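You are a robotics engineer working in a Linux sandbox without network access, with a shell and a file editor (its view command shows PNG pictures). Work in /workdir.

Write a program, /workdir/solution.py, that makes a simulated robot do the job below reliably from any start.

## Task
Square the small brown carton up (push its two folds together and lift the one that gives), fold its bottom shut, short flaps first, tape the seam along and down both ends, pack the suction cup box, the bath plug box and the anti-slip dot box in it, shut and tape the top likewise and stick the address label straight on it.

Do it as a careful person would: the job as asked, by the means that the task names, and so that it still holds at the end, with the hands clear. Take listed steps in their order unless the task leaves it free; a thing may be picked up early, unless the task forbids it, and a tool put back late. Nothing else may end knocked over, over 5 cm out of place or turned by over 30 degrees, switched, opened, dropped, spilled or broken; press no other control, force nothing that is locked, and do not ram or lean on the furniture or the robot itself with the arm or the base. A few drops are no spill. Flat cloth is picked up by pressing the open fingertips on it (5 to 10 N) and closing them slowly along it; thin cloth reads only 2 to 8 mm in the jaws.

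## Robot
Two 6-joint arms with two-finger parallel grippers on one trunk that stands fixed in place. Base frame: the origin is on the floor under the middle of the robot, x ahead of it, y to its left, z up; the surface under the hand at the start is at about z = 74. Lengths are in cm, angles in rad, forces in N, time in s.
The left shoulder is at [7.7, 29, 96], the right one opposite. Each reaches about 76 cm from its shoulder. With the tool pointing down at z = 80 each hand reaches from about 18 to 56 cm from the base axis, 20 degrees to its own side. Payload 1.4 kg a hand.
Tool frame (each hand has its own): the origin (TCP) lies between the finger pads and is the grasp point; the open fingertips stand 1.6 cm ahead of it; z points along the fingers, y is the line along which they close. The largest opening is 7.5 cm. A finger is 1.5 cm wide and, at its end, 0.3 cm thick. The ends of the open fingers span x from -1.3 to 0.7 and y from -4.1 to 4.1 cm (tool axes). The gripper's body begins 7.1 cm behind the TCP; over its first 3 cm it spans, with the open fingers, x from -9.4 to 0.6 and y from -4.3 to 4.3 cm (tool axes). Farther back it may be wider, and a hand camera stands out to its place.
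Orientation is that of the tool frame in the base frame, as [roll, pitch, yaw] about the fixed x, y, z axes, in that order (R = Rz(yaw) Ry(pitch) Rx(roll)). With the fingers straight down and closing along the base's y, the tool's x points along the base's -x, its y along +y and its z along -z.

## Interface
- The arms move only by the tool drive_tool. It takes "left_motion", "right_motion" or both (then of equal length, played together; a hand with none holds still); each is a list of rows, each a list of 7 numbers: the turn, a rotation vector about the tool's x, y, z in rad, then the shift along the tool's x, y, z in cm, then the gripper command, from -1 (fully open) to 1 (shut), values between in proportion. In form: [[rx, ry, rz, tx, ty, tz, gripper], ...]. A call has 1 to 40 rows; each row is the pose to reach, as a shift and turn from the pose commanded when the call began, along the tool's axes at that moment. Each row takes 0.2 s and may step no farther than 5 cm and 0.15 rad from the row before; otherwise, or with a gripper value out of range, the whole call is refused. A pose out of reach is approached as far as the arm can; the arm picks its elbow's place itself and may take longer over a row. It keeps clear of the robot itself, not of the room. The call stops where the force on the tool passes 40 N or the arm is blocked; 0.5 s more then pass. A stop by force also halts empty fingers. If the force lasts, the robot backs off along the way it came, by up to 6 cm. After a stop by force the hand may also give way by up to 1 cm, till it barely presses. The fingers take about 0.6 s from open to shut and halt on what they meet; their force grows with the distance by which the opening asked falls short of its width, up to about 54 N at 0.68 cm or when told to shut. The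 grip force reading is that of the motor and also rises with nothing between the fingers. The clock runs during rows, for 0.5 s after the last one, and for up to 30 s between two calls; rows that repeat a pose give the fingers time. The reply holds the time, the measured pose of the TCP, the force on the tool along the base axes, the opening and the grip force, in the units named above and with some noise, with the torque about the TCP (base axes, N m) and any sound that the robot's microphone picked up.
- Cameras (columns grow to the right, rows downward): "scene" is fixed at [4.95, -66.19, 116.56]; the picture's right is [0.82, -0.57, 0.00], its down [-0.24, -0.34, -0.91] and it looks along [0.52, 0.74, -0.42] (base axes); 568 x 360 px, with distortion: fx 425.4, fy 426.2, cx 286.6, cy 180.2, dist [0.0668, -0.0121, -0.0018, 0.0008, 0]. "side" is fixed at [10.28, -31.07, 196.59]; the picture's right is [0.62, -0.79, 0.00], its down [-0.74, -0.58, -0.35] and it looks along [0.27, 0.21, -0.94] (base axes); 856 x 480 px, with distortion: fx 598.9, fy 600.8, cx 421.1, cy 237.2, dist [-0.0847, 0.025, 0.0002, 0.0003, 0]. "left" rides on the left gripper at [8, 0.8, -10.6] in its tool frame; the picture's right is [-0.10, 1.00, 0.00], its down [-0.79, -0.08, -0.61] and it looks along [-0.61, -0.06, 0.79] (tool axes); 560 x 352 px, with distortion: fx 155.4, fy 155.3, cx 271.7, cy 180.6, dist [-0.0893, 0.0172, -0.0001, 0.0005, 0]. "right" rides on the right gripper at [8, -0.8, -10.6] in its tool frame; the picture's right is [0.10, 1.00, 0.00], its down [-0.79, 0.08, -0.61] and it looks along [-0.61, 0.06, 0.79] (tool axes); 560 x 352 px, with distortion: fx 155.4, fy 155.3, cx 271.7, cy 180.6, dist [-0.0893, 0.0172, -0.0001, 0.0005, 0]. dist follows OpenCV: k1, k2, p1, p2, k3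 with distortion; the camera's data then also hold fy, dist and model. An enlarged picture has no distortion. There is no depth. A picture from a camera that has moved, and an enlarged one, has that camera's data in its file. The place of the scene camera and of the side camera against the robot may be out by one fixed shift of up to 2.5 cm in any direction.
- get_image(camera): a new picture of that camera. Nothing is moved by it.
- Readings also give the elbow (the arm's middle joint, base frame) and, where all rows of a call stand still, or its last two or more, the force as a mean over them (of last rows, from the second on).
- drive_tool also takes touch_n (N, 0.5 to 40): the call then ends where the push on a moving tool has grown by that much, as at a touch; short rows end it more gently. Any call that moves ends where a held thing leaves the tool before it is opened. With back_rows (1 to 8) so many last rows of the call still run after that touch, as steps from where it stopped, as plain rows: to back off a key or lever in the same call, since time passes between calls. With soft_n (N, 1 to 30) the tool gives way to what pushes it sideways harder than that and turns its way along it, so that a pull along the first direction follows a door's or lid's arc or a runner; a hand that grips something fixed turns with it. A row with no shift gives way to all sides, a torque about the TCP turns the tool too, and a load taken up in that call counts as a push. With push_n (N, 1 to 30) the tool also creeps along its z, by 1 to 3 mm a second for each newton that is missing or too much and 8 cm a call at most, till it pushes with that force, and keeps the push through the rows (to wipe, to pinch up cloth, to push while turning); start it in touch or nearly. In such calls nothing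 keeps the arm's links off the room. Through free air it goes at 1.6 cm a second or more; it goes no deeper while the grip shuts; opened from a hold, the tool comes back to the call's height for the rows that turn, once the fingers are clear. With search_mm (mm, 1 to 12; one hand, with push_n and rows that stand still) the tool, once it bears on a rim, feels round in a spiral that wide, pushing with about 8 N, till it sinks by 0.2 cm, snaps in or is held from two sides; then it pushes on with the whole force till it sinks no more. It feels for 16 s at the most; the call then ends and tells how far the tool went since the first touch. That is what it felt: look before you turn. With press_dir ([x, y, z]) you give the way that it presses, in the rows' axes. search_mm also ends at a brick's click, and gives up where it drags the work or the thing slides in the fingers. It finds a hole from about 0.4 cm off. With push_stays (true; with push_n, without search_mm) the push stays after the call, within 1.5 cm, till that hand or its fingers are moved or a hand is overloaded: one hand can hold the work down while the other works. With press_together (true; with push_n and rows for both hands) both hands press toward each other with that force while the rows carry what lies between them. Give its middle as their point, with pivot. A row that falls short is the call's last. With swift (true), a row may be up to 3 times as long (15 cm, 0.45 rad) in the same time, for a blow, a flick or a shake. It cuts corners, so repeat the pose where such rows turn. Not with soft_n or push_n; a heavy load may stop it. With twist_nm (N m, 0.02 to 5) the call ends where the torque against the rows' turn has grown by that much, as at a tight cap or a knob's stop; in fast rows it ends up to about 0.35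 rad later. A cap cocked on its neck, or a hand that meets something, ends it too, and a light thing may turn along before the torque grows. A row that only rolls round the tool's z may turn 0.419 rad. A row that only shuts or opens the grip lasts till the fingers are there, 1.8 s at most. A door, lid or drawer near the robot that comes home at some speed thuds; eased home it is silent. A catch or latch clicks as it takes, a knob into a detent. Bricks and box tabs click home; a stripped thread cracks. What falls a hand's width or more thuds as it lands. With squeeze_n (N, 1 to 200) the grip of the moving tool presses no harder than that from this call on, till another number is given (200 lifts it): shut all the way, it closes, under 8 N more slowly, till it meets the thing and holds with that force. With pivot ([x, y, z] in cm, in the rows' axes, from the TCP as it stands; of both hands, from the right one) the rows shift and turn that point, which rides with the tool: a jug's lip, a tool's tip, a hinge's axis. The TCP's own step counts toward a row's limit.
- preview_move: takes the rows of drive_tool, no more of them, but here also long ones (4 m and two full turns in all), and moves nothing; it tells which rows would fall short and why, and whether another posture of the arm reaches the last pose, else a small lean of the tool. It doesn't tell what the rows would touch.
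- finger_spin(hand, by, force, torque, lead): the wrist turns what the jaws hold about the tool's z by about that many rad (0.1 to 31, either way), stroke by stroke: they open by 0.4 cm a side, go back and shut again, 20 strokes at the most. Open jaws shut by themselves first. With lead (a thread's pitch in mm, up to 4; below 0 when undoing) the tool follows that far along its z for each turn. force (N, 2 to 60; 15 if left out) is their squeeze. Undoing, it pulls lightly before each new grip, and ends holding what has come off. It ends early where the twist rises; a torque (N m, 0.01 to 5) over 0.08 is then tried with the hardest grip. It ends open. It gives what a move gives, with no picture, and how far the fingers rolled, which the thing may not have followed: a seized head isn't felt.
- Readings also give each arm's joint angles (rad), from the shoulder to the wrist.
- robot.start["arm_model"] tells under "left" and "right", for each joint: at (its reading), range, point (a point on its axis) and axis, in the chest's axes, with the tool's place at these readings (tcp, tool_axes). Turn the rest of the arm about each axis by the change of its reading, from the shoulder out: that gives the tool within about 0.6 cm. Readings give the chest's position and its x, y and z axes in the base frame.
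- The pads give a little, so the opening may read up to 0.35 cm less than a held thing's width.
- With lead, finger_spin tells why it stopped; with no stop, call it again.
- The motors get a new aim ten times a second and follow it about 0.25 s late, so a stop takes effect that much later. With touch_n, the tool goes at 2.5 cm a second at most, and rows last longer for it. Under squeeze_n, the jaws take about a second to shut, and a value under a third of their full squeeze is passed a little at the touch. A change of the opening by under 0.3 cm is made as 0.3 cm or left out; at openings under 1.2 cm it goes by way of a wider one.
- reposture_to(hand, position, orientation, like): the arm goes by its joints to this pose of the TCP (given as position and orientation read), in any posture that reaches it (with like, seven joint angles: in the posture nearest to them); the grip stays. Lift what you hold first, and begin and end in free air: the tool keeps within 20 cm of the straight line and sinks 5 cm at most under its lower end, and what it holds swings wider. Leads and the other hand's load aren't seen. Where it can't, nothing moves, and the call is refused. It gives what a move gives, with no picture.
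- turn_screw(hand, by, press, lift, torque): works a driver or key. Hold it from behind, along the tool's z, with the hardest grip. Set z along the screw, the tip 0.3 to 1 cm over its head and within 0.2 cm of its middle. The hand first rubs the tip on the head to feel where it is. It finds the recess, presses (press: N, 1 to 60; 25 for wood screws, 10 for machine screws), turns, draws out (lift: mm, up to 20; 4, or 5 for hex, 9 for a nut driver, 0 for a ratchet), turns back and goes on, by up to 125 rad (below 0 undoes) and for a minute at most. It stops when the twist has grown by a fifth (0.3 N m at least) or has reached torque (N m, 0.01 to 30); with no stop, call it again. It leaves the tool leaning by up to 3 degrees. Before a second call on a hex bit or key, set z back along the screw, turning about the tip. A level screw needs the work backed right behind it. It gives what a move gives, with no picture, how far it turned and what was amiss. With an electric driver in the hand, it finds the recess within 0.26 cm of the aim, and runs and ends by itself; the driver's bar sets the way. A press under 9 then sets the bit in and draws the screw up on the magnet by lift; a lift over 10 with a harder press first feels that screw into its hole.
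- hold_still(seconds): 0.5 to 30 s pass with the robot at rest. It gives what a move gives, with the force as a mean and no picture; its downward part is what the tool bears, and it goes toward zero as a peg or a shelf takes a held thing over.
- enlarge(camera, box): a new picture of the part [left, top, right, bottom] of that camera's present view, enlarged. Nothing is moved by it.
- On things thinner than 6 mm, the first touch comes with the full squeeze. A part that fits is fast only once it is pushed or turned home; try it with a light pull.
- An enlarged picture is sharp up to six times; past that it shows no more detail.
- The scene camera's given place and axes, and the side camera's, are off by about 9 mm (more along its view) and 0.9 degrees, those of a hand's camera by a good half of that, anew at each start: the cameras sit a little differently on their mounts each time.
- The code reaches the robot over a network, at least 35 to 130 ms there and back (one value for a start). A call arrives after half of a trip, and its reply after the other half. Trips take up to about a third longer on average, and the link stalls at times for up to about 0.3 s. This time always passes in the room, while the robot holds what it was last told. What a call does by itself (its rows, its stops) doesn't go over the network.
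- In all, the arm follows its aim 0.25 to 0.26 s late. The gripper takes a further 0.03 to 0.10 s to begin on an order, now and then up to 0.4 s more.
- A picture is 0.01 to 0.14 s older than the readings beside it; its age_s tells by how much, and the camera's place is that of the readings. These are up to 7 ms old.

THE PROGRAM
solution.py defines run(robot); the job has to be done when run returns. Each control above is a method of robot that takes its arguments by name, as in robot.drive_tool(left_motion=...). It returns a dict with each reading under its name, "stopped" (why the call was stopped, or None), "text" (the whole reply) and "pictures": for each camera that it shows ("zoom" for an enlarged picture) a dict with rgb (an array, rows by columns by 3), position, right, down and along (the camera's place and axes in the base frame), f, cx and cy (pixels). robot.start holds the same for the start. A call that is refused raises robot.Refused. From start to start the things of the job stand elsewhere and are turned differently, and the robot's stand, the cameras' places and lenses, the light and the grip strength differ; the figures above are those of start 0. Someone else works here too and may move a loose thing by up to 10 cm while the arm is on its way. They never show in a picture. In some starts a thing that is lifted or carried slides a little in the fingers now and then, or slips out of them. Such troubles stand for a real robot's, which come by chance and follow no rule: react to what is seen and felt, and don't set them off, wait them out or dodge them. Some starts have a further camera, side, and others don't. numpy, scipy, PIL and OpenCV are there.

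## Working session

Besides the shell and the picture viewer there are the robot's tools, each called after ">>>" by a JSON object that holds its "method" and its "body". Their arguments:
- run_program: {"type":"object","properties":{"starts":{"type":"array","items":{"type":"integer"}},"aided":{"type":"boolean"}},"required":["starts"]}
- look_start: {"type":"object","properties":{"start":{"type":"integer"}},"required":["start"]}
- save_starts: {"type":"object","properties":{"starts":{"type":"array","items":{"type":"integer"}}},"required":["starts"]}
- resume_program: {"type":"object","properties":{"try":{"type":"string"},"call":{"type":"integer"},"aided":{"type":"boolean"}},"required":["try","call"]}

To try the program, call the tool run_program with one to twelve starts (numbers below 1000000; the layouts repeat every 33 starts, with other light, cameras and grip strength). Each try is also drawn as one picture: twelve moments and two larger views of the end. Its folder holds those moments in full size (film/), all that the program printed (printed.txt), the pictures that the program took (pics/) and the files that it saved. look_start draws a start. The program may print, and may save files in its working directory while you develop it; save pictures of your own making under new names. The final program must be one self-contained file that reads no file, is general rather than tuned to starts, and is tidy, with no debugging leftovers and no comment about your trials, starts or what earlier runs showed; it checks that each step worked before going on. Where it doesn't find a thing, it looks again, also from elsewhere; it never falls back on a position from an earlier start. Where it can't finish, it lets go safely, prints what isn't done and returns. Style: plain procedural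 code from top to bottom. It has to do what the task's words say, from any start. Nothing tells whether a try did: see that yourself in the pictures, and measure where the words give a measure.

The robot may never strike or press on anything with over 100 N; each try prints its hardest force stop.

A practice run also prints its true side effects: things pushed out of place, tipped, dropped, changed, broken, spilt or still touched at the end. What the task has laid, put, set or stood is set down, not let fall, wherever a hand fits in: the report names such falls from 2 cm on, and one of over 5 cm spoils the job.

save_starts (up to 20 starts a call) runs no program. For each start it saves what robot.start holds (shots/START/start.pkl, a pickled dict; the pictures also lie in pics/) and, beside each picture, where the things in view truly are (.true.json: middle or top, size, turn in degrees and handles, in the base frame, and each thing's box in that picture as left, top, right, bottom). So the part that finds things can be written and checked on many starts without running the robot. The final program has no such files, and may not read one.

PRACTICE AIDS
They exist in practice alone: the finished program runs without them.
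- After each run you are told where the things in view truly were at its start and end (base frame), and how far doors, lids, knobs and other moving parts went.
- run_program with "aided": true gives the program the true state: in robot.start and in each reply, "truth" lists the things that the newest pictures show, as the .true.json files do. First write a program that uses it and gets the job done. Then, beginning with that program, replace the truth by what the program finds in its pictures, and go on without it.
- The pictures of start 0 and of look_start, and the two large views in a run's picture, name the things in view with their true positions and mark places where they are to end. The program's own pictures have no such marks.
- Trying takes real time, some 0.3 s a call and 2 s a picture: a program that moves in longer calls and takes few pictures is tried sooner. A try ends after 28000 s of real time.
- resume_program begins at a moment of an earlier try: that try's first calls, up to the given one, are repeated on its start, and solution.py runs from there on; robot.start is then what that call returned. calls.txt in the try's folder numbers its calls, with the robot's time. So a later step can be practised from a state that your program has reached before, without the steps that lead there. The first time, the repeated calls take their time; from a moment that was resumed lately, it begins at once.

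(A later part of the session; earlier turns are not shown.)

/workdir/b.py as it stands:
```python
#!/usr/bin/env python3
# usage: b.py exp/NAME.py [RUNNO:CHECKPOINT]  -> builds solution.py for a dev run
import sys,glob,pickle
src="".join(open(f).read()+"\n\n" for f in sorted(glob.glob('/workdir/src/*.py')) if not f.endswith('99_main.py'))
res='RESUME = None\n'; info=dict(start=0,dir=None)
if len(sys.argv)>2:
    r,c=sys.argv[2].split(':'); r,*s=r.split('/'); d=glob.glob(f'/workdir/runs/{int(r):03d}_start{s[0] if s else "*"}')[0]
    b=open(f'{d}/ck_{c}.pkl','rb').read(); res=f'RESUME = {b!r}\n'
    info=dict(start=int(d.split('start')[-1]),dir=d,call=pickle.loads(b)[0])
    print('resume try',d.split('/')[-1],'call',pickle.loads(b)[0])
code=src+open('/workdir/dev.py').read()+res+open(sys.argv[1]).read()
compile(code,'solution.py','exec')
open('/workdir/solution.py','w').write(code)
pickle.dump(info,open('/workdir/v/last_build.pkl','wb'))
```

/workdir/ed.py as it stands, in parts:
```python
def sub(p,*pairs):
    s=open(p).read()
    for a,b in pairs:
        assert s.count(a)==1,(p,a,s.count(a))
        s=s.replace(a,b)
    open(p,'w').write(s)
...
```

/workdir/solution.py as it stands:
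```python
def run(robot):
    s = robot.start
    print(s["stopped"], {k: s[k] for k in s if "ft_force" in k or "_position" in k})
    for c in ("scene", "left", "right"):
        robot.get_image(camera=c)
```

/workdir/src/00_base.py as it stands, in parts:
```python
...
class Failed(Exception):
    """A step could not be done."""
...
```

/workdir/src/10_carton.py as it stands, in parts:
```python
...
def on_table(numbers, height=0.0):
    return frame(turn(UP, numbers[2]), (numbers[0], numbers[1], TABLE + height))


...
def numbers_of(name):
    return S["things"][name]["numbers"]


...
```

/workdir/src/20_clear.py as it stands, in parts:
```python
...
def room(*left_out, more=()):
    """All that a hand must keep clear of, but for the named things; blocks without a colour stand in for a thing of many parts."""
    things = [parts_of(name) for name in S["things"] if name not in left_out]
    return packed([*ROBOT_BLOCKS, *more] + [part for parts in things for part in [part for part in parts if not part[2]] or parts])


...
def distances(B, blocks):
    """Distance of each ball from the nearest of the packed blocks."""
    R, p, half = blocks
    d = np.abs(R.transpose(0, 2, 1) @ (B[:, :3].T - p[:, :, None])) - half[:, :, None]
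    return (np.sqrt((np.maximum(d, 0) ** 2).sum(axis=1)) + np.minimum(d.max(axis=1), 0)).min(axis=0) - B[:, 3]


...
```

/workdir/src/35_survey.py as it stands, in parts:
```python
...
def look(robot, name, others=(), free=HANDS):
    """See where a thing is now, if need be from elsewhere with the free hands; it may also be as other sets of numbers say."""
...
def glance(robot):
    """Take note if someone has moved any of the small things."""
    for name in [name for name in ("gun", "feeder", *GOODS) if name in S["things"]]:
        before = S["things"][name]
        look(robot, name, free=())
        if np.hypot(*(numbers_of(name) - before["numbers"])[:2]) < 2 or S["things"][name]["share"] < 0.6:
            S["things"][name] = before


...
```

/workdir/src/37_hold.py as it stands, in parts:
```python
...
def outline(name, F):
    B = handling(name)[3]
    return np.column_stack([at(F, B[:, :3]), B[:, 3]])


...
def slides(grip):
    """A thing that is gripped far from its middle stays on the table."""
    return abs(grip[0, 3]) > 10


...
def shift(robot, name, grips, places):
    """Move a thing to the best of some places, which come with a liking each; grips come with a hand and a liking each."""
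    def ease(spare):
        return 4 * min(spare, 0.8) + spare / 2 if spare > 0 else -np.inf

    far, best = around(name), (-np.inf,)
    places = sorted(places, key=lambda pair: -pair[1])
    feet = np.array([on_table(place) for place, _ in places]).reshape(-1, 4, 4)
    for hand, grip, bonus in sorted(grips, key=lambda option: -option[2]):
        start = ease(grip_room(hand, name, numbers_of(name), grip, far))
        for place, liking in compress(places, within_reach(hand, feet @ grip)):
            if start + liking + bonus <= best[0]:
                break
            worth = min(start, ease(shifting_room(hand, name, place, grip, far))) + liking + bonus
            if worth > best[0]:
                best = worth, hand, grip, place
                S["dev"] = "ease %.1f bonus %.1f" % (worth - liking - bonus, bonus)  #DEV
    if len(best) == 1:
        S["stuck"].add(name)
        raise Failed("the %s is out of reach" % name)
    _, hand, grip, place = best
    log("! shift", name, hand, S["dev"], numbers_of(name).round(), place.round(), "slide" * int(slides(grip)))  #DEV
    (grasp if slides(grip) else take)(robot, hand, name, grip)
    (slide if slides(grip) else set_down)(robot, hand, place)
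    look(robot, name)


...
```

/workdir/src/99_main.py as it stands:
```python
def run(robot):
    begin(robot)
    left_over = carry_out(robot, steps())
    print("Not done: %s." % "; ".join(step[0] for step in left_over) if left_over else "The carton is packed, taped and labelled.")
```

```bash
cd /workdir && cat src/00_base.py
```

```text
"""Erect, tape, pack, shut and label a small carton with two arms."""
import math
import re
from itertools import compress, product

import cv2
import numpy as np
from scipy.optimize import least_squares
from scipy.spatial.transform import Rotation

HANDS = ("left", "right")
OPEN, SHUT = -1.0, 1.0
UP = np.array([0.0, 0.0, 1.0])
S = {}  # all that is known about the robot and the room in this run


class Failed(Exception):
    """A step could not be done."""


# ---------------------------------------------------------------- geometry

def vec(*values):
    return np.array(values, float)


def unit(v):
    v = np.asarray(v, float)
    return v / np.linalg.norm(v)


def cross(a, b):
    return np.array([a[1] * b[2] - a[2] * b[1], a[2] * b[0] - a[0] * b[2], a[0] * b[1] - a[1] * b[0]])


def wrap(angle, period=360.0):
    return (angle + period / 2) % period - period / 2


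def turn(axis, degrees):
    """Rotation matrix about an axis."""
    return cv2.Rodrigues(unit(axis) * math.radians(degrees))[0]


def rotvec(R):
    return Rotation.from_matrix(R).as_rotvec()


def frame(R=None, p=(0, 0, 0)):
    T = np.eye(4)
    if R is not None:
        T[:3, :3] = R
    T[:3, 3] = p
    return T


def inv(T):
    return frame(T[:3, :3].T, -T[:3, :3].T @ T[:3, 3])


def at(T, points):
    return np.asarray(points, float) @ T[:3, :3].T + T[:3, 3]


def shifted(T, by):
    return frame(T[:3, :3], T[:3, 3] + by)


def turned(T, point, axis, degrees):
    R = turn(axis, degrees)
    return frame(R @ T[:3, :3], point + R @ (T[:3, 3] - point))


def blend(A, B, t):
    R = A[:3, :3] @ cv2.Rodrigues(rotvec(A[:3, :3].T @ B[:3, :3]) * t)[0]
    return frame(R, A[:3, 3] + t * (B[:3, 3] - A[:3, 3]))


def apart(A, B):
    """Distance in cm and angle in rad between two poses."""
    c = (np.trace(A[:3, :3].T @ B[:3, :3]) - 1) / 2
    return np.linalg.norm(A[:3, 3] - B[:3, 3]), math.acos(min(1.0, max(-1.0, c)))


def tool(point, z, x, local=(0, 0, 0)):
    """Tool pose with the fingers along z, its x axis toward x and the tool's point `local` at `point`."""
    z = unit(z)
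    x = unit(np.asarray(x, float) - z * (z @ np.asarray(x, float)))
    R = np.column_stack([x, cross(z, x), z])
    return frame(R, np.asarray(point, float) - R @ np.asarray(local, float))


# ---------------------------------------------------------------- the arms

ARM_BASE = {"left": vec(6, 30, 96), "right": vec(6, -30, 96)}
UPPER_ARM, FOREARM, WRIST_LINK, TILT_MOTOR = 26.4, 25.23, 7.4, 9.5
WRIST = vec(-4.4, 0, -16.63)
TIP = vec(0, 0, 1.6)
AS_READ = np.zeros(9)
STIFFNESS = vec(76, 76, 80, 12.5, 10.3, 10)  # N m a rad
JOINT_PLAY = np.radians([0.22, 0.7, 0.7, 0.6, 0.5, 0.45])  # by so much a joint trails its command
JOINT_LOW = vec(-2.55, -1.536, 0.035, -1.536, -1.536, -2.059)
JOINT_HIGH = vec(2.55, 2.059, 3.054, 1.536, 1.536, 2.059)


def joints(hand, T, skew=None):
    """Joint readings (heading, shoulder, elbow, pitch, side tilt, roll) for a tool pose, or None.

    An arm's skew is what its joints truly stand at beyond their readings, and the shift of its base."""
    skew = S["skew"][hand] if skew is None else skew
    w = T[:3, :3] @ WRIST + T[:3, 3] - ARM_BASE[hand] - skew[6:]
    heading = math.atan2(w[1], w[0])
    out = vec(math.cos(heading), math.sin(heading), 0)
    side = vec(-out[1], out[0], 0)
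    z = T[:3, 2]
    tilt = math.asin(min(1.0, max(-1.0, z @ side)))
    slope = math.atan2(z[2], z @ out)
    r = w @ out - 2.0 - WRIST_LINK * math.cos(slope)
    h = w[2] - WRIST_LINK * math.sin(slope)
    d = math.hypot(r, h)
    c = (d * d - UPPER_ARM ** 2 - FOREARM ** 2) / (2 * UPPER_ARM * FOREARM)
    if abs(c) > 1:
        return None
    bend = math.acos(c)
    rise = math.atan2(h, r) + math.atan2(FOREARM * math.sin(bend), UPPER_ARM + FOREARM * math.cos(bend))
    shoulder = math.pi / 2 - rise
    elbow = 1.811 - shoulder - (rise - bend)
    pitch = wrap(math.pi / 2 - shoulder - elbow - slope, 2 * math.pi)
    x0 = out * math.sin(slope) - UP * math.cos(slope)
    roll = math.atan2(T[:3, 0] @ cross(z, x0), T[:3, 0] @ x0)
    return vec(heading, shoulder, elbow, pitch, tilt, roll) - skew[:6]


def reached(hand, T):
    q = joints(hand, T)
    if q is None:
        raise Failed("a pose is out of the %s arm's reach" % hand)
    return q


def arm_chain(hand, q, skew=None):
    """Tool pose and the points shoulder, elbow, pitch joint, wrist and end of the tilt motor for joint readings."""
    skew = S["skew"][hand] if skew is None else skew
    q = q + skew[:6]
    out = vec(math.cos(q[0]), math.sin(q[0]), 0)
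    side = vec(-out[1], out[0], 0)
    slopes = (math.pi / 2 - q[1], 1.811 - q[1] - q[2], math.pi / 2 - q[1] - q[2] - q[3])
    points = [ARM_BASE[hand] + skew[6:] + 2.0 * out]
    for length, slope in zip((UPPER_ARM, FOREARM, WRIST_LINK), slopes):
        d = out * math.cos(slope) + UP * math.sin(slope)
        points.append(points[-1] + length * d)
    z = d * math.cos(q[4]) + side * math.sin(q[4])
    x0 = out * math.sin(slope) - UP * math.cos(slope)
    return tool(points[-1], z, x0 * math.cos(q[5]) + cross(z, x0) * math.sin(q[5]), WRIST), points + [points[-1] - TILT_MOTOR * x0]


def slack(hand, T):
    """How far the arm stays from its limits at a tool pose, in rad or in dm of reach; negative when out of reach."""
    q = joints(hand, T)
    if q is None:
        return -1.0
    bend = q[2] + S["skew"][hand][2] - 0.24
    return float(min((q - JOINT_LOW).min(), (JOINT_HIGH - q).min(), 0.65 * bend ** 2 - 0.03, 2.9 - q[2]))


def within_reach(hand, poses):
    """Which of many tool poses are not plainly too far off."""
    return np.linalg.norm(poses[:, :3, :3] @ (WRIST - WRIST_LINK * UP) + poses[:, :3, 3] - ARM_BASE[hand], axis=1) < UPPER_ARM + FOREARM + 3


def bearing(hand, T, force, point=TIP, torque=(0, 0, 0)):
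    """The pose to command so that the soft arm stands at T while its `point` pushes with `force` (N)."""
    q, load = joints(hand, T), np.zeros(6)
    if q is None:
        return T
    for i in range(6):
        U = arm_chain(hand, q + 1e-4 * np.eye(6)[i])[0]
        spin = U[:3, :3] @ T[:3, :3].T
        load[i] = (at(U, point) - at(T, point)) @ force / 1e-2 + vec(spin[2, 1], spin[0, 2], spin[1, 0]) @ torque / 1e-4
    return arm_chain(hand, np.clip(q + load / STIFFNESS, JOINT_LOW + 0.01, JOINT_HIGH - 0.01))[0]


def note(reply):
    """Keep the readings of a reply."""
    for hand in HANDS:
        if hand + "_position" in reply:
            R = Rotation.from_euler("xyz", reply[hand + "_orientation"]).as_matrix()
            S["read"][hand] = frame(R, reply[hand + "_position"])
            q = joints(hand, S["read"][hand], AS_READ)
            S["pose"][hand] = S["read"][hand] if q is None else arm_chain(hand, q)[0]
            S["force"][hand] = np.array(reply[hand + "_ft_force"], float)
            S["gap"][hand] = float(reply[hand + "_finger_gap"])
    S["heard"] += re.findall(r"\w+", " ".join(re.findall("heard: (.*)", reply.get("text", ""))))
    return reply


def skew_for(hand, offsets, shift):
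    """The skew for joint offsets in degrees; with no further shift the readings hold straight ahead of the shoulder."""
    work = tool((30, ARM_BASE[hand][1], 99), -UP, (-1, 0, 0))
    skew = np.r_[np.radians(offsets), 0, 0, 0]
    skew[6:] = work[:3, 3] - arm_chain(hand, joints(hand, work, AS_READ), skew)[0][:3, 3] + shift
    return skew


def set_skew(hand, skew):
    for kept in (S["pose"], S["aim"]):
        kept[hand] = arm_chain(hand, reached(hand, kept[hand]), skew)[0]
    S["skew"][hand] = skew


def gap_command(cm):
    return 1.0 - 2.0 * min(max(cm, 0.0), 7.5) / 7.5


def line(A, B, cm=2.5, rad=0.11, least=1):
    """Poses from A (left out) to B in even steps."""
    d, a = apart(A, B)
    n = max(least, math.ceil(d / cm - 1e-6), math.ceil(a / rad - 1e-6))
    return [blend(A, B, (i + 1) / n) for i in range(n)]


def through(start, poses, cm=2.5, rad=0.11):
    path = []
    for T in poses:
        path += line(path[-1] if path else start, T, cm, rad)
    return path


def ahead_of_friction(hand, path):
    """The poses to command for a path: each joint is led by as much as its friction makes it trail."""
    sent, last = [], joints(hand, S["aim"][hand])
    for T in path:
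        q = joints(hand, T)
        if q is not None and last is not None:
            S["lead"][hand] = np.clip(S["lead"][hand] + 4 * (q - last) / JOINT_PLAY, -1, 1)
            T = arm_chain(hand, np.clip(q + S["lead"][hand] * S["play"][hand], JOINT_LOW + 0.005, JOINT_HIGH - 0.005), AS_READ)[0]
        sent.append(T)
        last = q
    return sent


def send(robot, rows, **options):
    """Command some poses in one call. A stop drops the commands of both hands, so a hand that was to hold still is given its own again."""
    before, motions = dict(S["read"]), {}
    for hand in rows:
        steps = [inv(S["sent"][hand]) @ T for T in rows[hand]]
        motions[hand + "_motion"] = [[float(v) for v in (*rotvec(D[:3, :3]), *D[:3, 3], S["grip"][hand])] for D in steps]
    reply = note(robot.drive_tool(**motions, **options))
    reply = dict(reply, cut_short=bool(reply["stopped"]) or "out of reach" in reply["text"])
    for hand in HANDS:
        S["astray"][hand] |= reply["cut_short"]
        if hand in rows:
            S["sent"][hand] = S["read"][hand] if reply["cut_short"] else rows[hand][-1]
    if reply["stopped"] and len(rows) == 1:
        wanted = dict(S["sent"])
        S["sent"].update({hand: before[hand] for hand in HANDS if hand not in rows})
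        count = max(len(line(S["sent"][hand], wanted[hand], 1.0, 0.05)) for hand in HANDS)
        if count > 1:
            send(robot, {hand: line(S["sent"][hand], wanted[hand], least=count) for hand in HANDS})
    return reply


def drive(robot, paths, grips=None, **options):
    """Play lists of tool poses, one a row, given in the base frame for one hand or both."""
    S["grip"].update(grips or {})
    S["views"].clear()
    count = max(len(p) for p in paths.values())
    rows = {hand: [] for hand in paths}
    for poses in zip(*[ahead_of_friction(hand, path + path[-1:] * (count - len(path))) for hand, path in paths.items()]):
        steps = {hand: ((rows[hand] or [S["sent"][hand]])[-1], T, 4.9, 0.148) for hand, T in zip(paths, poses)}
        parts = max(len(line(*step)) for step in steps.values())
        rows = {hand: rows[hand] + line(*steps[hand], parts) for hand in paths}
    while any(rows.values()):
        reply = send(robot, {hand: rows[hand][:40] for hand in paths}, **options)
        for hand in paths:
            S["aim"][hand] = S["pose"][hand].copy() if reply["cut_short"] else paths[hand][-1]
            S["lead"][hand] *= not reply["cut_short"]
        slipped = re.search(r"row (\d+) \((\w+) hand\): the held thing left", reply["text"])
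        if slipped and slipped[2] in S["held"]:
            raise Failed("the %s slipped from the fingers" % S["held"][slipped[2]]["name"])
        if slipped:
            rows = {hand: rows[hand][int(slipped[1]):] or rows[hand][-1:] for hand in paths}
            parts = max(len(line(S["sent"][hand], rows[hand][0], 2.0, 0.1)) for hand in paths)
            rows = {hand: line(S["sent"][hand], rows[hand][0], 2.0, 0.1, parts) + rows[hand][1:] for hand in paths}
        else:
            rows = {hand: [] if reply["cut_short"] else rows[hand][40:] for hand in paths}
    return reply


def renew_command(robot, hand):
    """After a stop a hand's command is known only roughly; give it anew in the base frame."""
    if S["astray"][hand]:
        T, S["astray"][hand] = S["sent"][hand], False
        try:
            note(robot.reposture_to(hand=hand, position=T[:3, 3].tolist(), orientation=Rotation.from_matrix(T[:3, :3]).as_euler("xyz").tolist()))
        except robot.Refused:
            log("! renew refused")  #DEV
            S["astray"][hand] = True


def move(robot, hand, *poses, cm=2.5, rad=0.11, grip=None, **options):
    path = through(S["aim"][hand], poses, cm, rad)
    return drive(robot, {hand: path}, None if grip is None else {hand: grip}, **options)


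def move_both(robot, left, right, cm=2.5, rad=0.11, **options):
    """Take both hands through their lists of poses in step."""
    paths = {hand: [S["aim"][hand]] for hand in HANDS}
    for goals in zip(left, right):
        count = max(len(line(paths[hand][-1], T, cm, rad)) for hand, T in zip(HANDS, goals))
        for hand, T in zip(HANDS, goals):
            paths[hand] += line(paths[hand][-1], T, cm, rad, count)
    return drive(robot, {hand: path[1:] for hand, path in paths.items()}, **options)


def settle(robot, hand, T, within=0.2):
    """Bring a hand to a pose nearby, and make up for what its readings say it falls short."""
    aim = T
    for _ in range(3):
        move(robot, hand, aim, cm=1.5)
        miss = T[:3, 3] - S["pose"][hand][:3, 3]
        if np.abs(miss).max() < within:
            break
        aim = shifted(aim, np.clip(0.7 * miss, -0.5, 0.5))


def set_grip(robot, hand, value, rows=3, **options):
    return drive(robot, {hand: [S["aim"][hand]] * rows}, {hand: value}, **options)


def wait(robot, seconds):
    note(robot.hold_still(seconds=seconds))


def joint_path(hand, A, B, cm=4.0, rad=0.14):
    """Poses from A to B along a straight line in joint space."""
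    a, b = reached(hand, A), reached(hand, B)
    n = 1
    while True:
        path = [arm_chain(hand, a + (b - a) * (i + 1) / n)[0] for i in range(n)]
        steps = np.array([apart(P, Q) for P, Q in zip([A] + path, path)])
        worst = max(steps[:, 0].max() / cm, steps[:, 1].max() / rad)
        if worst <= 1:
            return path
        n = max(n + 1, int(n * worst))


def begin(robot):
    S.clear()
    S.update(read={}, pose={}, force={}, gap={}, load={}, held={}, things={}, homes={}, stuck=set(), cameras={}, views={}, heard=[], grip=dict.fromkeys(HANDS, OPEN), skew=dict.fromkeys(HANDS, AS_READ))
    note(robot.start)
    S.update(aim=dict(S["pose"]), sent=dict(S["read"]), astray=dict.fromkeys(HANDS, False), lead={hand: np.zeros(6) for hand in HANDS}, play=dict.fromkeys(HANDS, JOINT_PLAY))
```

```bash
cd /workdir && cat runs/094_start417/printed.txt; sed -n 1,80p runs/094_start417/calls.txt | cut -c1-170
```

```text
Could not pack the suction cup box: the suction cup box slipped from the fingers.
The carton is packed, taped and labelled.
1 3.0 s drive_tool
2 3.0 s get_image
3 3.1 s get_image
4 3.3 s get_image
5 3.4 s get_image
6 6.5 s drive_tool
7 6.6 s get_image
8 6.7 s get_image
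9 11.4 s drive_tool
10 11.5 s get_image
11 11.6 s get_image
12 35.9 s drive_tool
13 35.9 s get_image
14 37.9 s drive_tool
15 37.9 s get_image
16 41.9 s drive_tool
17 42.0 s get_image
18 45.1 s drive_tool
19 45.2 s get_image
20 47.5 s drive_tool
21 47.6 s get_image
22 50.0 s drive_tool
23 50.1 s get_image
24 80.2 s get_image
25 80.3 s get_image
26 81.8 s get_image
27 93.8 s drive_tool
28 93.9 s get_image
29 94.0 s get_image
30 94.2 s get_image
31 95.3 s drive_tool
32 96.5 s drive_tool
33 97.2 s drive_tool
34 100.8 s drive_tool
35 102.0 s drive_tool
36 106.4 s drive_tool
37 107.8 s drive_tool
38 109.2 s drive_tool
39 110.2 s drive_tool
40 110.2 s get_image
41 110.4 s get_image
42 110.5 s get_image
43 115.1 s drive_tool
44 118.8 s drive_tool
45 118.8 s get_image
46 119.0 s get_image
47 119.1 s get_image
48 119.2 s get_image
49 123.9 s drive_tool
50 127.3 s drive_tool
51 132.5 s drive_tool
52 135.3 s drive_tool
53 140.1 s drive_tool
54 143.6 s hold_still
55 149.0 s drive_tool
56 149.1 s get_image
57 149.2 s get_image
58 149.4 s get_image
59 149.5 s get_image
60 155.3 s drive_tool
61 158.5 s drive_tool
62 160.1 s drive_tool
63 164.6 s drive_tool
64 166.8 s drive_tool
65 171.5 s drive_tool
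66 174.1 s hold_still
67 180.9 s drive_tool
68 181.0 s get_image
69 181.1 s get_image
70 181.2 s get_image
71 181.3 s get_image
72 196.5 s reposture_to
73 199.8 s drive_tool
74 201.1 s reposture_to
75 208.1 s drive_tool
76 208.2 s get_image
77 208.3 s get_image
78 208.4 s get_image
79 208.6 s get_image
80 212.0 s drive_tool
```

```bash
cd /workdir && cat src/60_tape.py
```

```text
# ---------------------------------------------------------------- taping
# The gun's foot: origin under the middle of the roll as it lies, x toward the nose, z along the roll's axis.

ROLLER, ROLLER_RADIUS = vec(10.55, -5.86, 2.9), 1.15
TAPE_DOWN = 5.0  # the tape goes so far down the ends
END = LONG / 2 + CARD + ROLLER_RADIUS
RUN = ((-END - 3.5, -TAPE_DOWN, 0), (-END, ROLLER_RADIUS, 0), (-3, ROLLER_RADIUS, 0), (2, ROLLER_RADIUS, -20), (8, ROLLER_RADIUS, -48),
       (END, 0, -48), (END, -TAPE_DOWN, -48), (END + 2, -TAPE_DOWN, -25), (END + 7, -TAPE_DOWN, -18))  # the roller's places and the gun's tilt
CENTRE_OF_WEIGHT, GUN_WEIGHT, HANDLE_WIDE = vec(-1.5, -1, 2.9), 4.5, 2.1
GUN_BALLS = np.array([(10.4, -5.6, z, 1.3) for z in (-1.4, 1.4)] + [(8, -4.3, z, 1.6) for z in (-1.2, 1.2)] + [(5.5, -3, 0, 2.7)]
                     + [(3.4 * cos(a), 3.4 * sin(a), z, 2.1) for a in range(0, 360, 45) for z in (-0.8, 0.8)]
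                     + [(x, -2.8, 0, 1.8) for x in (-8, -11, -14, -17)]) + (0, 0, 2.9, 0)


def gun_shape(numbers):
    G = on_table(numbers, 2.9)
    roll = ring(shifted(G, UP * 0.12), 3.7, 5.35, 4.7, "tape") + ring(shifted(G, UP * 2.5), 0, 3.7, 0.1, "steel blue")
    handle = block(G @ frame(None, (-12.37, -2.7, 0)), (12.85, 1.85, 3), "steel blue")
    return roll + [handle, (*handle[:2], ""), block(G, (10, 10, 5.8)), block(G @ frame(None, (7, -3.8, 0)), (9.5, 6.5, 5.8))]


def gun_grip(way, lean, x=-8.0, height=2.4, tilt=0):
    """Tool pose on the gun's handle; the hand's camera is over the roll (way 1) or away from it (way -1)."""
    return tool((x, -2.8, height), turn((1, 0, 0), tilt) @ (sin(lean), 0, -cos(lean)), (way, 0, 0))


WORKING_GRIP = gun_grip(1, 10)
GUN_LOAD = outline("gun", inv(WORKING_GRIP))


def shift_gun(robot, places):
    spots = [(-8.5, 2.4, 0), *product((-13, -14.5, -16), [3.3], (0, 12, -12, 24, -24))]
    grips = [("right", gun_grip(way, lean, x, height, tilt), (x + 8.5) / 3 - abs(lean - 15) / 60 - abs(tilt) / 8 - 2 * bool(tilt))
             for way, lean, (x, height, tilt) in product((1, -1), range(-20, 71, 5), spots)]
    shift(robot, "gun", [option for option in grips if handle_room(option[1]) > 0.3], places)


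def handle_room(grip):
    """How far the open fingers of a grip stay from the gun's roll."""
    fingers = FINGER_BALLS.copy()
    fingers[:, 1] = (fingers[:, 1] + 3) * FINGER_SIDES
    points = at(grip, fingers[:, :3])
    return (np.maximum(np.linalg.norm(points[:, :2], axis=1) - 5.4, points[:, 2] - 5.5) - fingers[:, 3]).min()


def gun_fits(place, far):
    """How far the lying gun stays from other things and within the table's edges."""
    return min(distances(outline("gun", on_table(place)), far).min(), over_table(place) - 3.3)


def handy_places(step):
    """Places on a grid where the gun can be taken in the grip for taping, with a liking each."""
    far, beside_it, lying, places = around("gun"), room("gun", "table"), numbers_of("gun"), []
    for x, y in product(np.arange(6, 66, step), np.arange(-66, 0, step)):
        from_carton, from_edge = np.hypot(*(numbers_of("carton")[:2] - (x, y))), over_table((x, y, 0))
        for place in [vec(x, y, yaw) for yaw in np.arange(-90, 151, step / 0.3) if from_carton > 20 and from_edge > 4.5]:
            spare = grip_room("right", "gun", place, WORKING_GRIP, far)
            if spare > 0.5 and gun_fits(place, beside_it) > 1.2:
                way = np.linalg.norm(vec(*(place - lying)[:2], wrap(place[2] - lying[2]) / 5))
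                ease = 10 * min(spare, 0.9) + min(from_edge, 5.5) + min(gun_fits(place, beside_it), 4.0) / 2
                places.append((place, ease + min(from_carton, 32) / 6 - way / 20))
    return places


def fetch_gun(robot):
    """Take the gun in the grip for taping; if it lies wrong for that, move it on the table first."""
    look(robot, "gun")
    for _ in range(3):
        if grip_room("right", "gun", numbers_of("gun"), WORKING_GRIP, around("gun")) > 0.3:
            return take(robot, "right", "gun", WORKING_GRIP)
        places = handy_places(3)
        shift_gun(robot, places if len(places) > 100 else handy_places(1.5))
    raise Failed("the gun does not lie right for the hand")


def return_gun(robot):
    """Lay the gun back where it was at first."""
    look(robot, "gun")
    far, home = room("gun", "table"), S["homes"]["gun"]
    for _ in range(3):
        off = numbers_of("gun") - home
        if np.hypot(*off[:2]) < 2.5 and abs(wrap(off[2])) < 14:
            return
        offs = [vec(*off) for off in product((0, -1, 1), (0, -1, 1), (0, -8, 8))]
        shift_gun(robot, [(home + off, min(2.0, gun_fits(home + off, far)) - np.linalg.norm(off / vec(1, 1, 8)) / 3) for off in offs])
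    raise Failed("the gun is not back in its place")


def seam_frame(C):
    """Origin in the middle of the shut flaps, x along the seam to the left, z up."""
    along = C[:3, 1] * np.sign(C[1, 1])
    return frame(turn(UP, yaw_of(along)), at(C, (0, 0, (HIGH + CARD) / 2)))


def rolling(B, along, height, tilt):
    """The gun with its roller's axis at a place in the seam's frame; tilt 0 has the nose down, more has it forward."""
    x, y = vec(sin(tilt), 0, -cos(tilt)), vec(-cos(tilt), 0, -sin(tilt))
    R = np.column_stack([x, y, cross(x, y)])
    return B @ frame(R, vec(along, 0, height) - R @ ROLLER)


def straddle(B, hold, height):
    along, lean, sign = hold
    return B @ tool((along, 0, height), (-sin(lean), 0, -cos(lean)), (sign, 0, 0), TIP)


def plan_straddle(B, near):
    """The worth and the hold of the best way for the left hand to keep both flaps shut while the tape is begun."""
    far, options = fixtures("gun"), [(-9.0, None)]
    gun = balls("right", rolling(B, 0, ROLLER_RADIUS, 0) @ WORKING_GRIP, 2.2, GUN_LOAD)
    for hold in product((6, 8), range(0, 51, 10), (1, -1)):
        spare = min(margin("left", straddle(B, hold, 7), far, near, 7.5), margin("left", straddle(B, hold, 0), far, None, 5))
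        if spare > 0:
            options.append((min(spare, 1.5, between(gun, balls("left", straddle(B, hold, 0), 5)) / 2) - hold[1] / 100, hold))
    return max(options)


def taping_room(C, theta):
    """The room to spare for both hands while a seam is taped."""
    B, far, near = seam_frame(C), fixtures("gun"), packed(carton_blocks(C, theta, [90] * 4))
    spare = min(margin("right", rolling(B, *key) @ WORKING_GRIP, far, None, 2.2, load=GUN_LOAD) for key in RUN)
    return spare if spare < 0 else min(spare, plan_straddle(B, near)[0], plan_beside(B, near)[0])


def beside(B, hold, height):
    """The left hand's two fingertips on the far flap, clear of the gun's lane."""
    along, out, sign, splay, lean = hold
    return B @ tool((along, -out, height), (-sin(lean), sin(splay) * cos(lean), -cos(splay) * cos(lean)), (0, sign, 0), TIP)


def plan_beside(B, near):
    """The room to spare and the hold beside the lane that keeps farthest from the gun's run and the room."""
    far, options = fixtures("gun"), []
    right = np.vstack([balls("right", rolling(B, *key) @ WORKING_GRIP, 2.2, GUN_LOAD) for key in RUN[2:]])
    for hold in [(along, out, sign, splay, lean) for along in (0, 3, 6) for out in (5, 6) for sign in (1, -1) for splay in (15, 30, 45) for lean in (0, 15, 30, 45)]:
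        T = beside(B, hold, 0)
        spare = margin("left", T, far, near, 0.0)
        if spare > 0.3:
            spare = min(spare + 0.5, margin("left", beside(B, hold, 4), far, near, 0.0) + 0.5, between(right, balls("left", T, 0.0)), 2.0)
            options.append((spare - hold[1] / 3 - (hold[3] + hold[4]) / 100, spare, hold))
    return max(options, default=(0, -9, None))[1:]


def hold_flaps(robot):
    """Press both long flaps shut with the left hand; gives its hold."""
    B = seam_frame(carton()[0])
    hold = plan_straddle(B, packed(carton_blocks(*carton(), [90] * 4)))[1]
    log("! straddle", hold, float(taping_room(*carton())))  #DEV
    if hold is None:
        raise Failed("the seam is out of reach")
    travel(robot, "left", straddle(B, hold, 7), OPEN)
    confirm(robot, "carton")
    B, sprung = seam_frame(carton()[0]), numbers_of("carton").copy()
    move(robot, "left", straddle(B, hold, 4), bearing("left", straddle(B, hold, 2.5), -UP * 8), cm=1)
    aside = B[:3, 1] * at(inv(B) @ S["pose"]["left"], TIP)[1]
    drive(robot, {"left": line(S["aim"]["left"], bearing("left", straddle(B, hold, 0), -UP * 15 - 2 * aside), least=8)}, {"left": gap_command(4.8)})
    log("  straddle at", at(inv(B) @ S["pose"]["left"], TIP))  #DEV
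    numbers_of("carton")[LONG_FLAPS] = 90
    look(robot, "carton", [carton_but(FLAPS.start + side, angle) for side, angle in product((FAR, NEAR), (20, 50))], free=())
    if numbers_of("carton")[LONG_FLAPS].min() < 70 or abs(at(inv(B) @ S["pose"]["left"], TIP)[2]) > 1.3:
        move(robot, "left", straddle(B, hold, 1), straddle(B, hold, 8))
        numbers_of("carton")[:] = sprung
        raise Failed("the long flaps do not shut")
    return hold


def run_gun(robot, hold):
    """Run the gun up the right end, along the seam and down the left end, while the left hand holds the carton.

    Tells by the sounds whether the tape came off in one piece."""
    r, B = ROLLER_RADIUS, seam_frame(carton()[0])
    S["B"] = B  #DEV
    second_hold = plan_beside(B, packed(carton_blocks(*carton(), [90] * 4)))[1]
    if second_hold is None:
        raise Failed("the seam is out of reach")

    def roll(*keys, cm=1.0):
        """Take the roller through places along and above the seam, each with a tilt and the forces there; gives where it has got to."""
        move(robot, "right", *[carrying("right", rolling(B, *key[:3]), B[:3, 0] * key[3] + UP * key[4], ROLLER) for key in keys], cm=cm, rad=0.08)
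        gun_state(robot, keys[-1])  #DEV
        return at(inv(B) @ S["pose"]["right"] @ inv(grip_of("right")), ROLLER)

    def tear_off(along, tilt):
        S["heard"].clear()
        for height in (6, 10, 14):
            roll((along, height, tilt, 0, 0), cm=2)
            if "snap" in S["heard"]:
                break

    def give_up(reason, begun=True):
        if begun:
            roll((-END - 3.5, 0, 0, 0, 0))
            tear_off(-END - 3.5, 0)
        move(robot, "left", straddle(B, hold, 1), straddle(B, hold, 8))
        numbers_of("carton")[LONG_FLAPS] = 55
        raise Failed(reason)

    if see_grip(robot, "right", 1.8):
        give_up("the gun has slid in the fingers", begun=False)
    travel(robot, "right", carrying("right", rolling(B, *RUN[0])))
    see_grip(robot, "right")
    checkpoint(robot, "ready%d" % S["lower flaps"])  #DEV
    sag = np.clip(-TAPE_DOWN - roll((-END - 1, -TAPE_DOWN, 0, 0, 0))[2], -1, 1)
    S["heard"].clear()
    roll((-END, sag - TAPE_DOWN, 0, 7, 0))
    sag = np.clip(-2.8 - roll((-END, -2.8, 0, 6.5, 0))[2], -1, 1.5)
    S["heard"] = S["heard"][-1:]  # a false start does no harm if the tape has caught again
    on_wall = roll((-END, sag - 1.2, 0, 6, 0), (-END, sag - 1, 0, 3, 0), cm=0.7)[0]
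    if "rip" not in S["heard"] or on_wall > 2.2 - END:
        give_up("the tape does not catch")
    for pull in np.arange(0, 14, 0.7):
        along, _, height = roll((-END, sag - 0.4, 0, 2.8, pull))
        if height > 0.75 * r and along > on_wall + 0.7 or height > 1.8 * r:
            break
    if roll((on_wall + r + 0.7, r, 0, 1 + pull / 2, -3), (on_wall + 3, r, 0, 2, -7), (-3, r, 0, 2, -7))[0] < -8:
        give_up("the roller does not get over the edge")
    snap(robot, "top", at(B, (-8, 0, -3)), 14)  #DEV
    move(robot, "left", straddle(B, hold, 1), straddle(B, hold, 7))
    travel(robot, "left", beside(B, second_hold, 4), SHUT)
    move(robot, "left", beside(B, second_hold, 0), bearing("left", beside(B, second_hold, 0), -UP * 12), cm=1)
    roll((2, r, -20, 0, -7), (8, r, -48, 0, -7))
    roll((END - 2, r, -48, 0, -6), (END - 1, r, -48, 0, -4))
    for pull in range(12):
        if roll((END - 0.5, r, -48, pull, -4))[2] < 0.4:
            break
    move(robot, "left", bearing("left", beside(B, second_hold, 0), -UP * 15 + B[:3, 0] * 3))
    roll((END + 0.3, -0.8, -48, 0, 0), (END, -1.2, -48, -2, 0), (END, -2, -48, -6, -1), (END, -3.5, -48, -6, -1), cm=0.7)
    whole = "snap" not in S["heard"]
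    for pull in range(12):
        if roll((END, -TAPE_DOWN, -48, -6, -pull), cm=0.7)[2] < 0.6 - TAPE_DOWN:
            break
    snap(robot, "down", at(B, (8, 0, 0)), 25)  #DEV
    roll((END + 0.5, -TAPE_DOWN, -48, 0, 0))
    roll(*[(END + 0.8 + (tilt + 48) / 22, -TAPE_DOWN, tilt, 0, 0) for tilt in (-38, -28, -18)], (*RUN[-1], 0, 0))
    tear_off(END + 7, -10)
    move(robot, "left", beside(B, second_hold, 0), beside(B, second_hold, 4))
    return whole


def tape_seam(robot):
    whole = run_gun(robot, hold_flaps(robot))
    set_down(robot, "right", S["held"]["right"]["numbers"])
    look(robot, "carton", [carton_but(LONG_FLAPS, angles) for angles in ((55, 55), (90, 55), (55, 90))])
    lane = at(seam_frame(carton()[0]), [(x, y, 0.2) for x in range(-10, 11) for y in (-0.8, 0.8)])
    if not whole or numbers_of("carton")[LONG_FLAPS].min() < 75 or max(shows(robot, "tape", lane), default=1) < 0.5:
        raise Failed("the tape does not hold the seam")
```

```bash
cd /workdir && cat src/20_clear.py
```

```text
# ---------------------------------------------------------------- keeping clear
# A hand and its arm are a set of balls (x, y, z, radius); the things of the room are blocks (pose, half sizes).

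FINGER_BALLS = np.repeat([  # y is counted outward from the pad
    (-0.4, 0.1, 1.35, 0.25), (0.35, 0.1, 1.35, 0.25), (0.2, 0.3, -1.0, 0.4), (-2.0, 0.25, -0.5, 0.4),
    (-3.7, 0.45, -2.6, 0.5), (-0.1, 0.7, -3.3, 0.7), (-5.5, 0.7, -4.0, 0.7), (-8.5, 0.9, -5.3, 0.9),
    (-0.5, 1.1, -5.4, 1.1), (-3.5, 1.1, -5.2, 1.1)], 2, axis=0)
FINGER_SIDES = np.tile((1, -1), len(FINGER_BALLS) // 2)
BODY_BALLS = np.array([(x, y, -8.5, 2.0) for x in (-1.3, -4.4, -7.5) for y in (-2.4, 0, 2.4)]
                      + [(-4.4, 0, z, 3.1) for z in (-11.5, -14, -16.5, -19)]
                      + [(0.5, 0, -11.7, 1.0), (3, 0, -11.7, 1.0), (5.5, 0, -11.7, 1.0), (8.4, 0, -11.4, 2.3)])
LINK_BALLS = np.array([(0, 0, 0.5, 0.5, 0, 3.6), (0, 0, 0.4, 0.2, 0.4, 3.0)]  # shares of the arm's five points, and radius
                      + [(0, 0, 0, 0.6, 0.4, 3.1), (0, 0, 0, 0.3, 0.7, 3.1), (0, 0, -0.2, 0.33, 0.87, 1.6)]
                      + [(0, 1 - t, t, 0, 0, 4.0 if t else 6.0) for t in np.linspace(0, 1, 7)] + [(0.2, 0.8, 0, 0, 0, 5.8), (0.4, 0.6, 0, 0, 0, 4.4)])
TIPS, FINGERS = 8, len(FINGER_BALLS)  # so many of a hand's first balls are its fingertips and its fingers
SLAB = block(frame(None, (0, 0, 82.9)), (32.8, 87, 6.6))  # the arms stand on it
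ROBOT_BLOCKS = [SLAB] + [block(frame(None, middle), size) for middle, size in (  # the column, the mast and its head, the shoulders
    ((0, 0, 60), (22, 22, 40)), ((-8, 0, 120), (10, 10, 70)), ((-4, 0, 160), (24, 26, 40)), ((6, 30, 93.5), (13, 11, 16)), ((6, -30, 93.5), (13, 11, 16)))]


def packed(blocks):
    return np.array([b[0][:3, :3] for b in blocks]), np.array([b[0][:3, 3] for b in blocks]), np.array([b[1] for b in blocks])


def room(*left_out, more=()):
    """All that a hand must keep clear of, but for the named things; blocks without a colour stand in for a thing of many parts."""
    things = [parts_of(name) for name in S["things"] if name not in left_out]
    return packed([*ROBOT_BLOCKS, *more] + [part for parts in things for part in [part for part in parts if not part[2]] or parts])


def fixtures(*left_out):
    """The room without the things that can be moved out of the way."""
    return room("carton", *GOODS.keys() - S["stuck"], *left_out)


def cubes(B):
    """Blocks round those balls that are near the table."""
    return [block(frame(None, ball[:3]), [2 * ball[3]] * 3) for ball in B if ball[2] - ball[3] < TABLE + 5]


def balls_at(hand, q, gap, load=None, skew=None):
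    T, points = arm_chain(hand, q, skew)
    own = np.vstack([FINGER_BALLS, BODY_BALLS] + ([] if load is None else [load]))
    own[:FINGERS, 1] = (own[:FINGERS, 1] + gap / 2) * FINGER_SIDES
    own[:, :3] = at(T, own[:, :3])
    return np.vstack([own, np.column_stack([LINK_BALLS[:, :5] @ np.array(points), LINK_BALLS[:, 5]])])


def balls(hand, T, gap=0.0, load=None):
    """Balls of a hand, its load and its arm in the base frame."""
    return balls_at(hand, reached(hand, T), gap, load)


def distances(B, blocks):
    """Distance of each ball from the nearest of the packed blocks."""
    R, p, half = blocks
    d = np.abs(R.transpose(0, 2, 1) @ (B[:, :3].T - p[:, :, None])) - half[:, :, None]
    return (np.sqrt((np.maximum(d, 0) ** 2).sum(axis=1)) + np.minimum(d.max(axis=1), 0)).min(axis=0) - B[:, 3]


def between(A, B):
    """Least distance between two sets of balls."""
    return float((np.linalg.norm(A[:, None, :3] - B[None, :, :3], axis=2) - A[:, None, 3] - B[None, :, 3]).min())


def margin(hand, T, far, near=None, gap=0.0, touching=TIPS, load=None):
    """Room to spare at a pose in cm, where 0.1 rad to a joint's limit counts as 1 cm. The first balls may touch `near`."""
    spare = 10 * slack(hand, T)
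    if spare < 0:
        return spare - 2
    if T[0, 3] < 28:  # the robot keeps a hand off its body by its readings, and as if the fingers were open
        spare = min(spare, distances(balls_at(hand, reached(hand, T), 7.5, skew=AS_READ), packed(ROBOT_BLOCKS)).min() - 0.3)
    B = balls(hand, T, gap, load)
    spare = min(spare, distances(B, far).min())
    return spare if near is None else min(spare, distances(B[touching:], near).min())


def leanings(most, rolls=range(0, 360, 30)):
    """Orientations of a tool that points down, leaning by up to `most` degrees."""
    found = []
    for lean in range(0, most + 1, 15):
        for way in range(0, 360, 30 if lean else 360):
            tilt = turn((cos(way), sin(way), 0), lean)
            found += [tilt @ tool((0, 0, 0), -UP, (cos(roll), sin(roll), 0))[:3, :3] for roll in rolls]
    return found


def tip_at(point, R, local=TIP):
    return frame(R, point - R @ local)


def other(hand):
    return HANDS[1 - HANDS.index(hand)]


def standing(hand):
    """Balls of a hand where it is now."""
    return balls(hand, S["pose"][hand], S["gap"][hand], S["load"].get(hand))


def spare_room(B, blocks, partner):
    """Distance of each ball from the blocks and from the other arm's balls."""
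    apart_from = (np.linalg.norm(B[:, None, :3] - partner[None, :, :3], axis=2) - partner[:, 3]).min(axis=1) - B[:, 3] - 1
    return np.minimum(distances(B, blocks), apart_from)


def free_way(hand, a, b, ends, gap, blocks, wanted):
    """Whether the straight way between two sets of joint angles keeps clear; less is asked near the tight `ends`."""
    load, partner = S["load"].get(hand), standing(other(hand))
    marks = [(B, spare_room(B, blocks, partner)) for B in (balls_at(hand, q, gap, load) for q in ends)]
    count = int(np.abs((b - a) * vec(50, 50, 40, 25, 20, 12)).sum() / 2.0) + 1
    for i in sorted(range(1, count + 1), key=lambda i: -(i & -i)):
        B = balls_at(hand, a + (b - a) * i / count, gap, load)
        need = np.min([had - 0.3 + wanted / 20 * np.linalg.norm(B[:, :3] - M[:, :3], axis=1) for M, had in marks], axis=0)
        if (spare_room(B, blocks, partner) < np.minimum(need, wanted)).any():
            return False
    return True


def within_limits(q, spare=0.02):
    return np.clip(q, JOINT_LOW + spare, JOINT_HIGH - spare)


def route(hand, start, goal, gap, blocks, wanted):
    """Joint angles on a free way from one pose to another, if there is one: straight, or else from two random trees."""
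    ends = [within_limits(reached(hand, T)) for T in (start, goal)]
    if free_way(hand, *ends, ends, gap, blocks, wanted):
        return ends
    dice = np.random.default_rng(0)
    trees = [[(q, None)] for q in ends]
    low, high = within_limits(vec(-1.6, -0.6, 0.6, -9, -1.3, -9), 0.08), within_limits(vec(1.6, 1.5, 2.7, 9, 1.3, 9), 0.08)
    for step in range(1200):
        tree, facing = trees[step % 2], trees[1 - step % 2]
        aim = dice.uniform(low, high) if step % 3 == 0 else np.clip(tree[dice.integers(len(tree))][0] + dice.normal(0, 0.3, 6), low, high)
        node = min(tree, key=lambda n: np.abs(n[0] - aim).sum())
        q = node[0] + (aim - node[0]) * min(1.0, dice.uniform(0.1, 0.5) / (np.abs(aim - node[0]).max() + 1e-9))
        if not free_way(hand, node[0], q, ends, gap, blocks, wanted):
            continue
        tree.append((q, node))
        meeting = min(facing, key=lambda n: np.abs(n[0] - q).sum())
        if free_way(hand, q, meeting[0], ends, gap, blocks, wanted):
            halves = [[], []]
            for half, node in zip(halves, (tree[-1], meeting)):
                while node:
                    half.append(node[0])
                    node = node[1]
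            way = halves[step % 2][::-1] + halves[1 - step % 2]
            kept = [0]
            while kept[-1] < len(way) - 1:
                i = kept[-1]
                kept.append(next(j for j in range(len(way) - 1, i, -1) if j == i + 1 or free_way(hand, way[i], way[j], ends, gap, blocks, wanted)))
            return [way[i] for i in kept]
    return None


def withdraw(robot, hand):
    """Take a hand a short way off from what it is near, with its fingers as they are."""
    blocks, partner, gap = room(), standing(other(hand)), S["gap"][hand]
    start = within_limits(reached(hand, S["pose"][hand]))
    steps = np.random.default_rng(0).normal(0, 1, (1000, 6)) * np.linspace(0, 0.3, 1000)[:, None] * vec(0.5, 0.7, 1, 1, 0.6, 0.3)

    def worth(q):
        B = balls_at(hand, q, gap, S["load"].get(hand))
        return min(3.0, spare_room(B, blocks, partner).min()) + B[0, 2] / 20 - np.abs((q - start) * vec(3, 2, 1.5, 1, 1.5, 1)).sum() / 2

    goal = next((q for q in sorted(within_limits(start + steps), key=worth, reverse=True) if free_way(hand, start, q, [start], gap, blocks, 1.5)), start)
    relaxed = S["aim"][hand] if hand in S["held"] else S["pose"][hand]
    drive(robot, {hand: line(S["aim"][hand], relaxed) + joint_path(hand, relaxed, arm_chain(hand, goal)[0], 2.0, 0.1)})


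def travel(robot, hand, goal, grip=None):
    """Take a hand to a pose through free air."""
    gap = S["gap"][hand] if grip is None else max(S["gap"][hand], (1 - grip) * 3.75)
    for wanted in (2.5, 0.8, 0.7):
        if wanted < 0.8:
            withdraw(robot, hand)
        way = route(hand, S["aim"][hand], goal, gap, room(), wanted)
        if way:
            poses = [S["aim"][hand]] + [arm_chain(hand, q)[0] for q in way[1:]]
            renew_command(robot, hand)
            reply = drive(robot, {hand: [T for A, B in zip(poses, poses[1:]) for T in joint_path(hand, A, B)]}, None if grip is None else {hand: grip})
            if apart(S["aim"][hand], poses[-1])[0] < 3.5:
                return
            if reply["stopped"]:
                raise Failed("the %s hand was stopped on its way" % hand)
    raise Failed("the %s hand finds no free way" % hand)


def park(robot, hand, keep_from):
    """Take a hand out of the way of some balls."""
    side, blocks, load = np.sign(ARM_BASE[hand][1]), room(), S["load"].get(hand)
    poses = [tool((x, side * y, z), -UP, (-1, 0, 0)) for z in (99, 104) for y in (33, 27, 40) for x in (30, 25, 20)]
    poses = [T for T in poses if slack(hand, T) > 0.1]
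    travel(robot, hand, max(poses, key=lambda T: min(3.0, distances(balls(hand, T, 7.5, load), blocks).min()) + min(15, between(balls(hand, T, 7.5, load), keep_from)) / 5))


def make_way(robot, hand, *poses):
    """Park the other hand if it stands near where this one is to go."""
    B = np.vstack([balls(hand, T, 7.5, S["load"].get(hand)) for T in poses])
    if between(B, standing(other(hand))) < 9:
        park(robot, other(hand), B)


def travel_both(robot, goals, grips):
    order = sorted(HANDS, key=lambda hand: -between(balls(hand, goals[hand], 7.5), standing(other(hand))))
    make_way(robot, order[0], goals[order[0]])
    for hand in order:
        travel(robot, hand, goals[hand], grips[hand])
```

```bash
cd /workdir && cat exp/first.py exp/all.py; cat ed.py; cp -r src old/src_ctx23a; python - <<'E'
from ed import *
sub('src/35_survey.py', ('''    """Take note if someone has moved any of the small things."""
    for name in [name for name in ("gun", "feeder", *GOODS) if name in S["things"]]:
        before = S["things"][name]
        look(robot, name, free=())
        if np.hypot(*(numbers_of(name) - before["numbers"])[:2]) < 2 or S["things"][name]["share"] < 0.6:
            S["things"][name] = before
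''', '''    """Take note if someone has moved any of the small things, and tell whether so."""
    known = {name: S["things"][name] for name in ("gun", "feeder", *GOODS) if name in S["things"]}
    for name, before in known.items():
        look(robot, name, free=())
        if np.hypot(*(numbers_of(name) - before["numbers"])[:2]) < 2 or S["things"][name]["share"] < 0.6:
            S["things"][name] = before
        else:  #DEV
            log("! glance", name, before["numbers"], numbers_of(name))  #DEV
    return any(S["things"][name] is not known[name] for name in known)
'''))
sub('src/37_hold.py', ('''    (grasp if slides(grip) else take)(robot, hand, name, grip)
''', '''    (grasp if slides(grip) else take)(robot, hand, name, grip)
    if glance(robot) and distances(outline(name, on_table(place)), room("table")).min() < 0:
        raise Failed("something was put where the %s is to go" % name)
'''))
E
export OMP_NUM_THREADS=1; time python plan.py 0 | tail -30
```

```text
def experiment(robot):
    left = carry_out(robot, steps()[S.get("step", 0):3])
    log("! LEFT", [s[0] for s in left][:1])
def experiment(robot):
    if not RESUME and not DRY and int(robot.start["pictures"]["scene"]["rgb"].sum()) % 2:
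        robot.start = dict(robot.start, pictures={k: v for k, v in robot.start["pictures"].items() if k != "side"}); log("! NO SIDE")
    left = carry_out(robot, steps()[S.get("step", 0):])
    log("! LEFT", [s[0] for s in left][:1])
def sub(p,*pairs):
    s=open(p).read()
    for a,b in pairs:
        assert s.count(a)==1,(p,a,s.count(a))
        s=s.replace(a,b)
    open(p,'w').write(s)
def redef(p,name,text):
    """replace a top-level function"""
    import re
    s=open(p).read(); m=re.search(r'^def %s\(.*?(?=^\S|\Z)'%name,s,re.S|re.M); assert m,(p,name)
    tail=s[m.end():]
    open(p,'w').write((s[:m.start()]+(text.strip('\n')+'\n\n\n' if text else '')+tail).rstrip('\n')+'\n')
0 OK t681 cpu 34 pinch 2 pass 6 gun 2
real	0m34.583s
user	0m34.221s
sys	0m0.104s
```

```bash
cd /workdir && ./b.py exp/first.py
```

```text
(no output)
```

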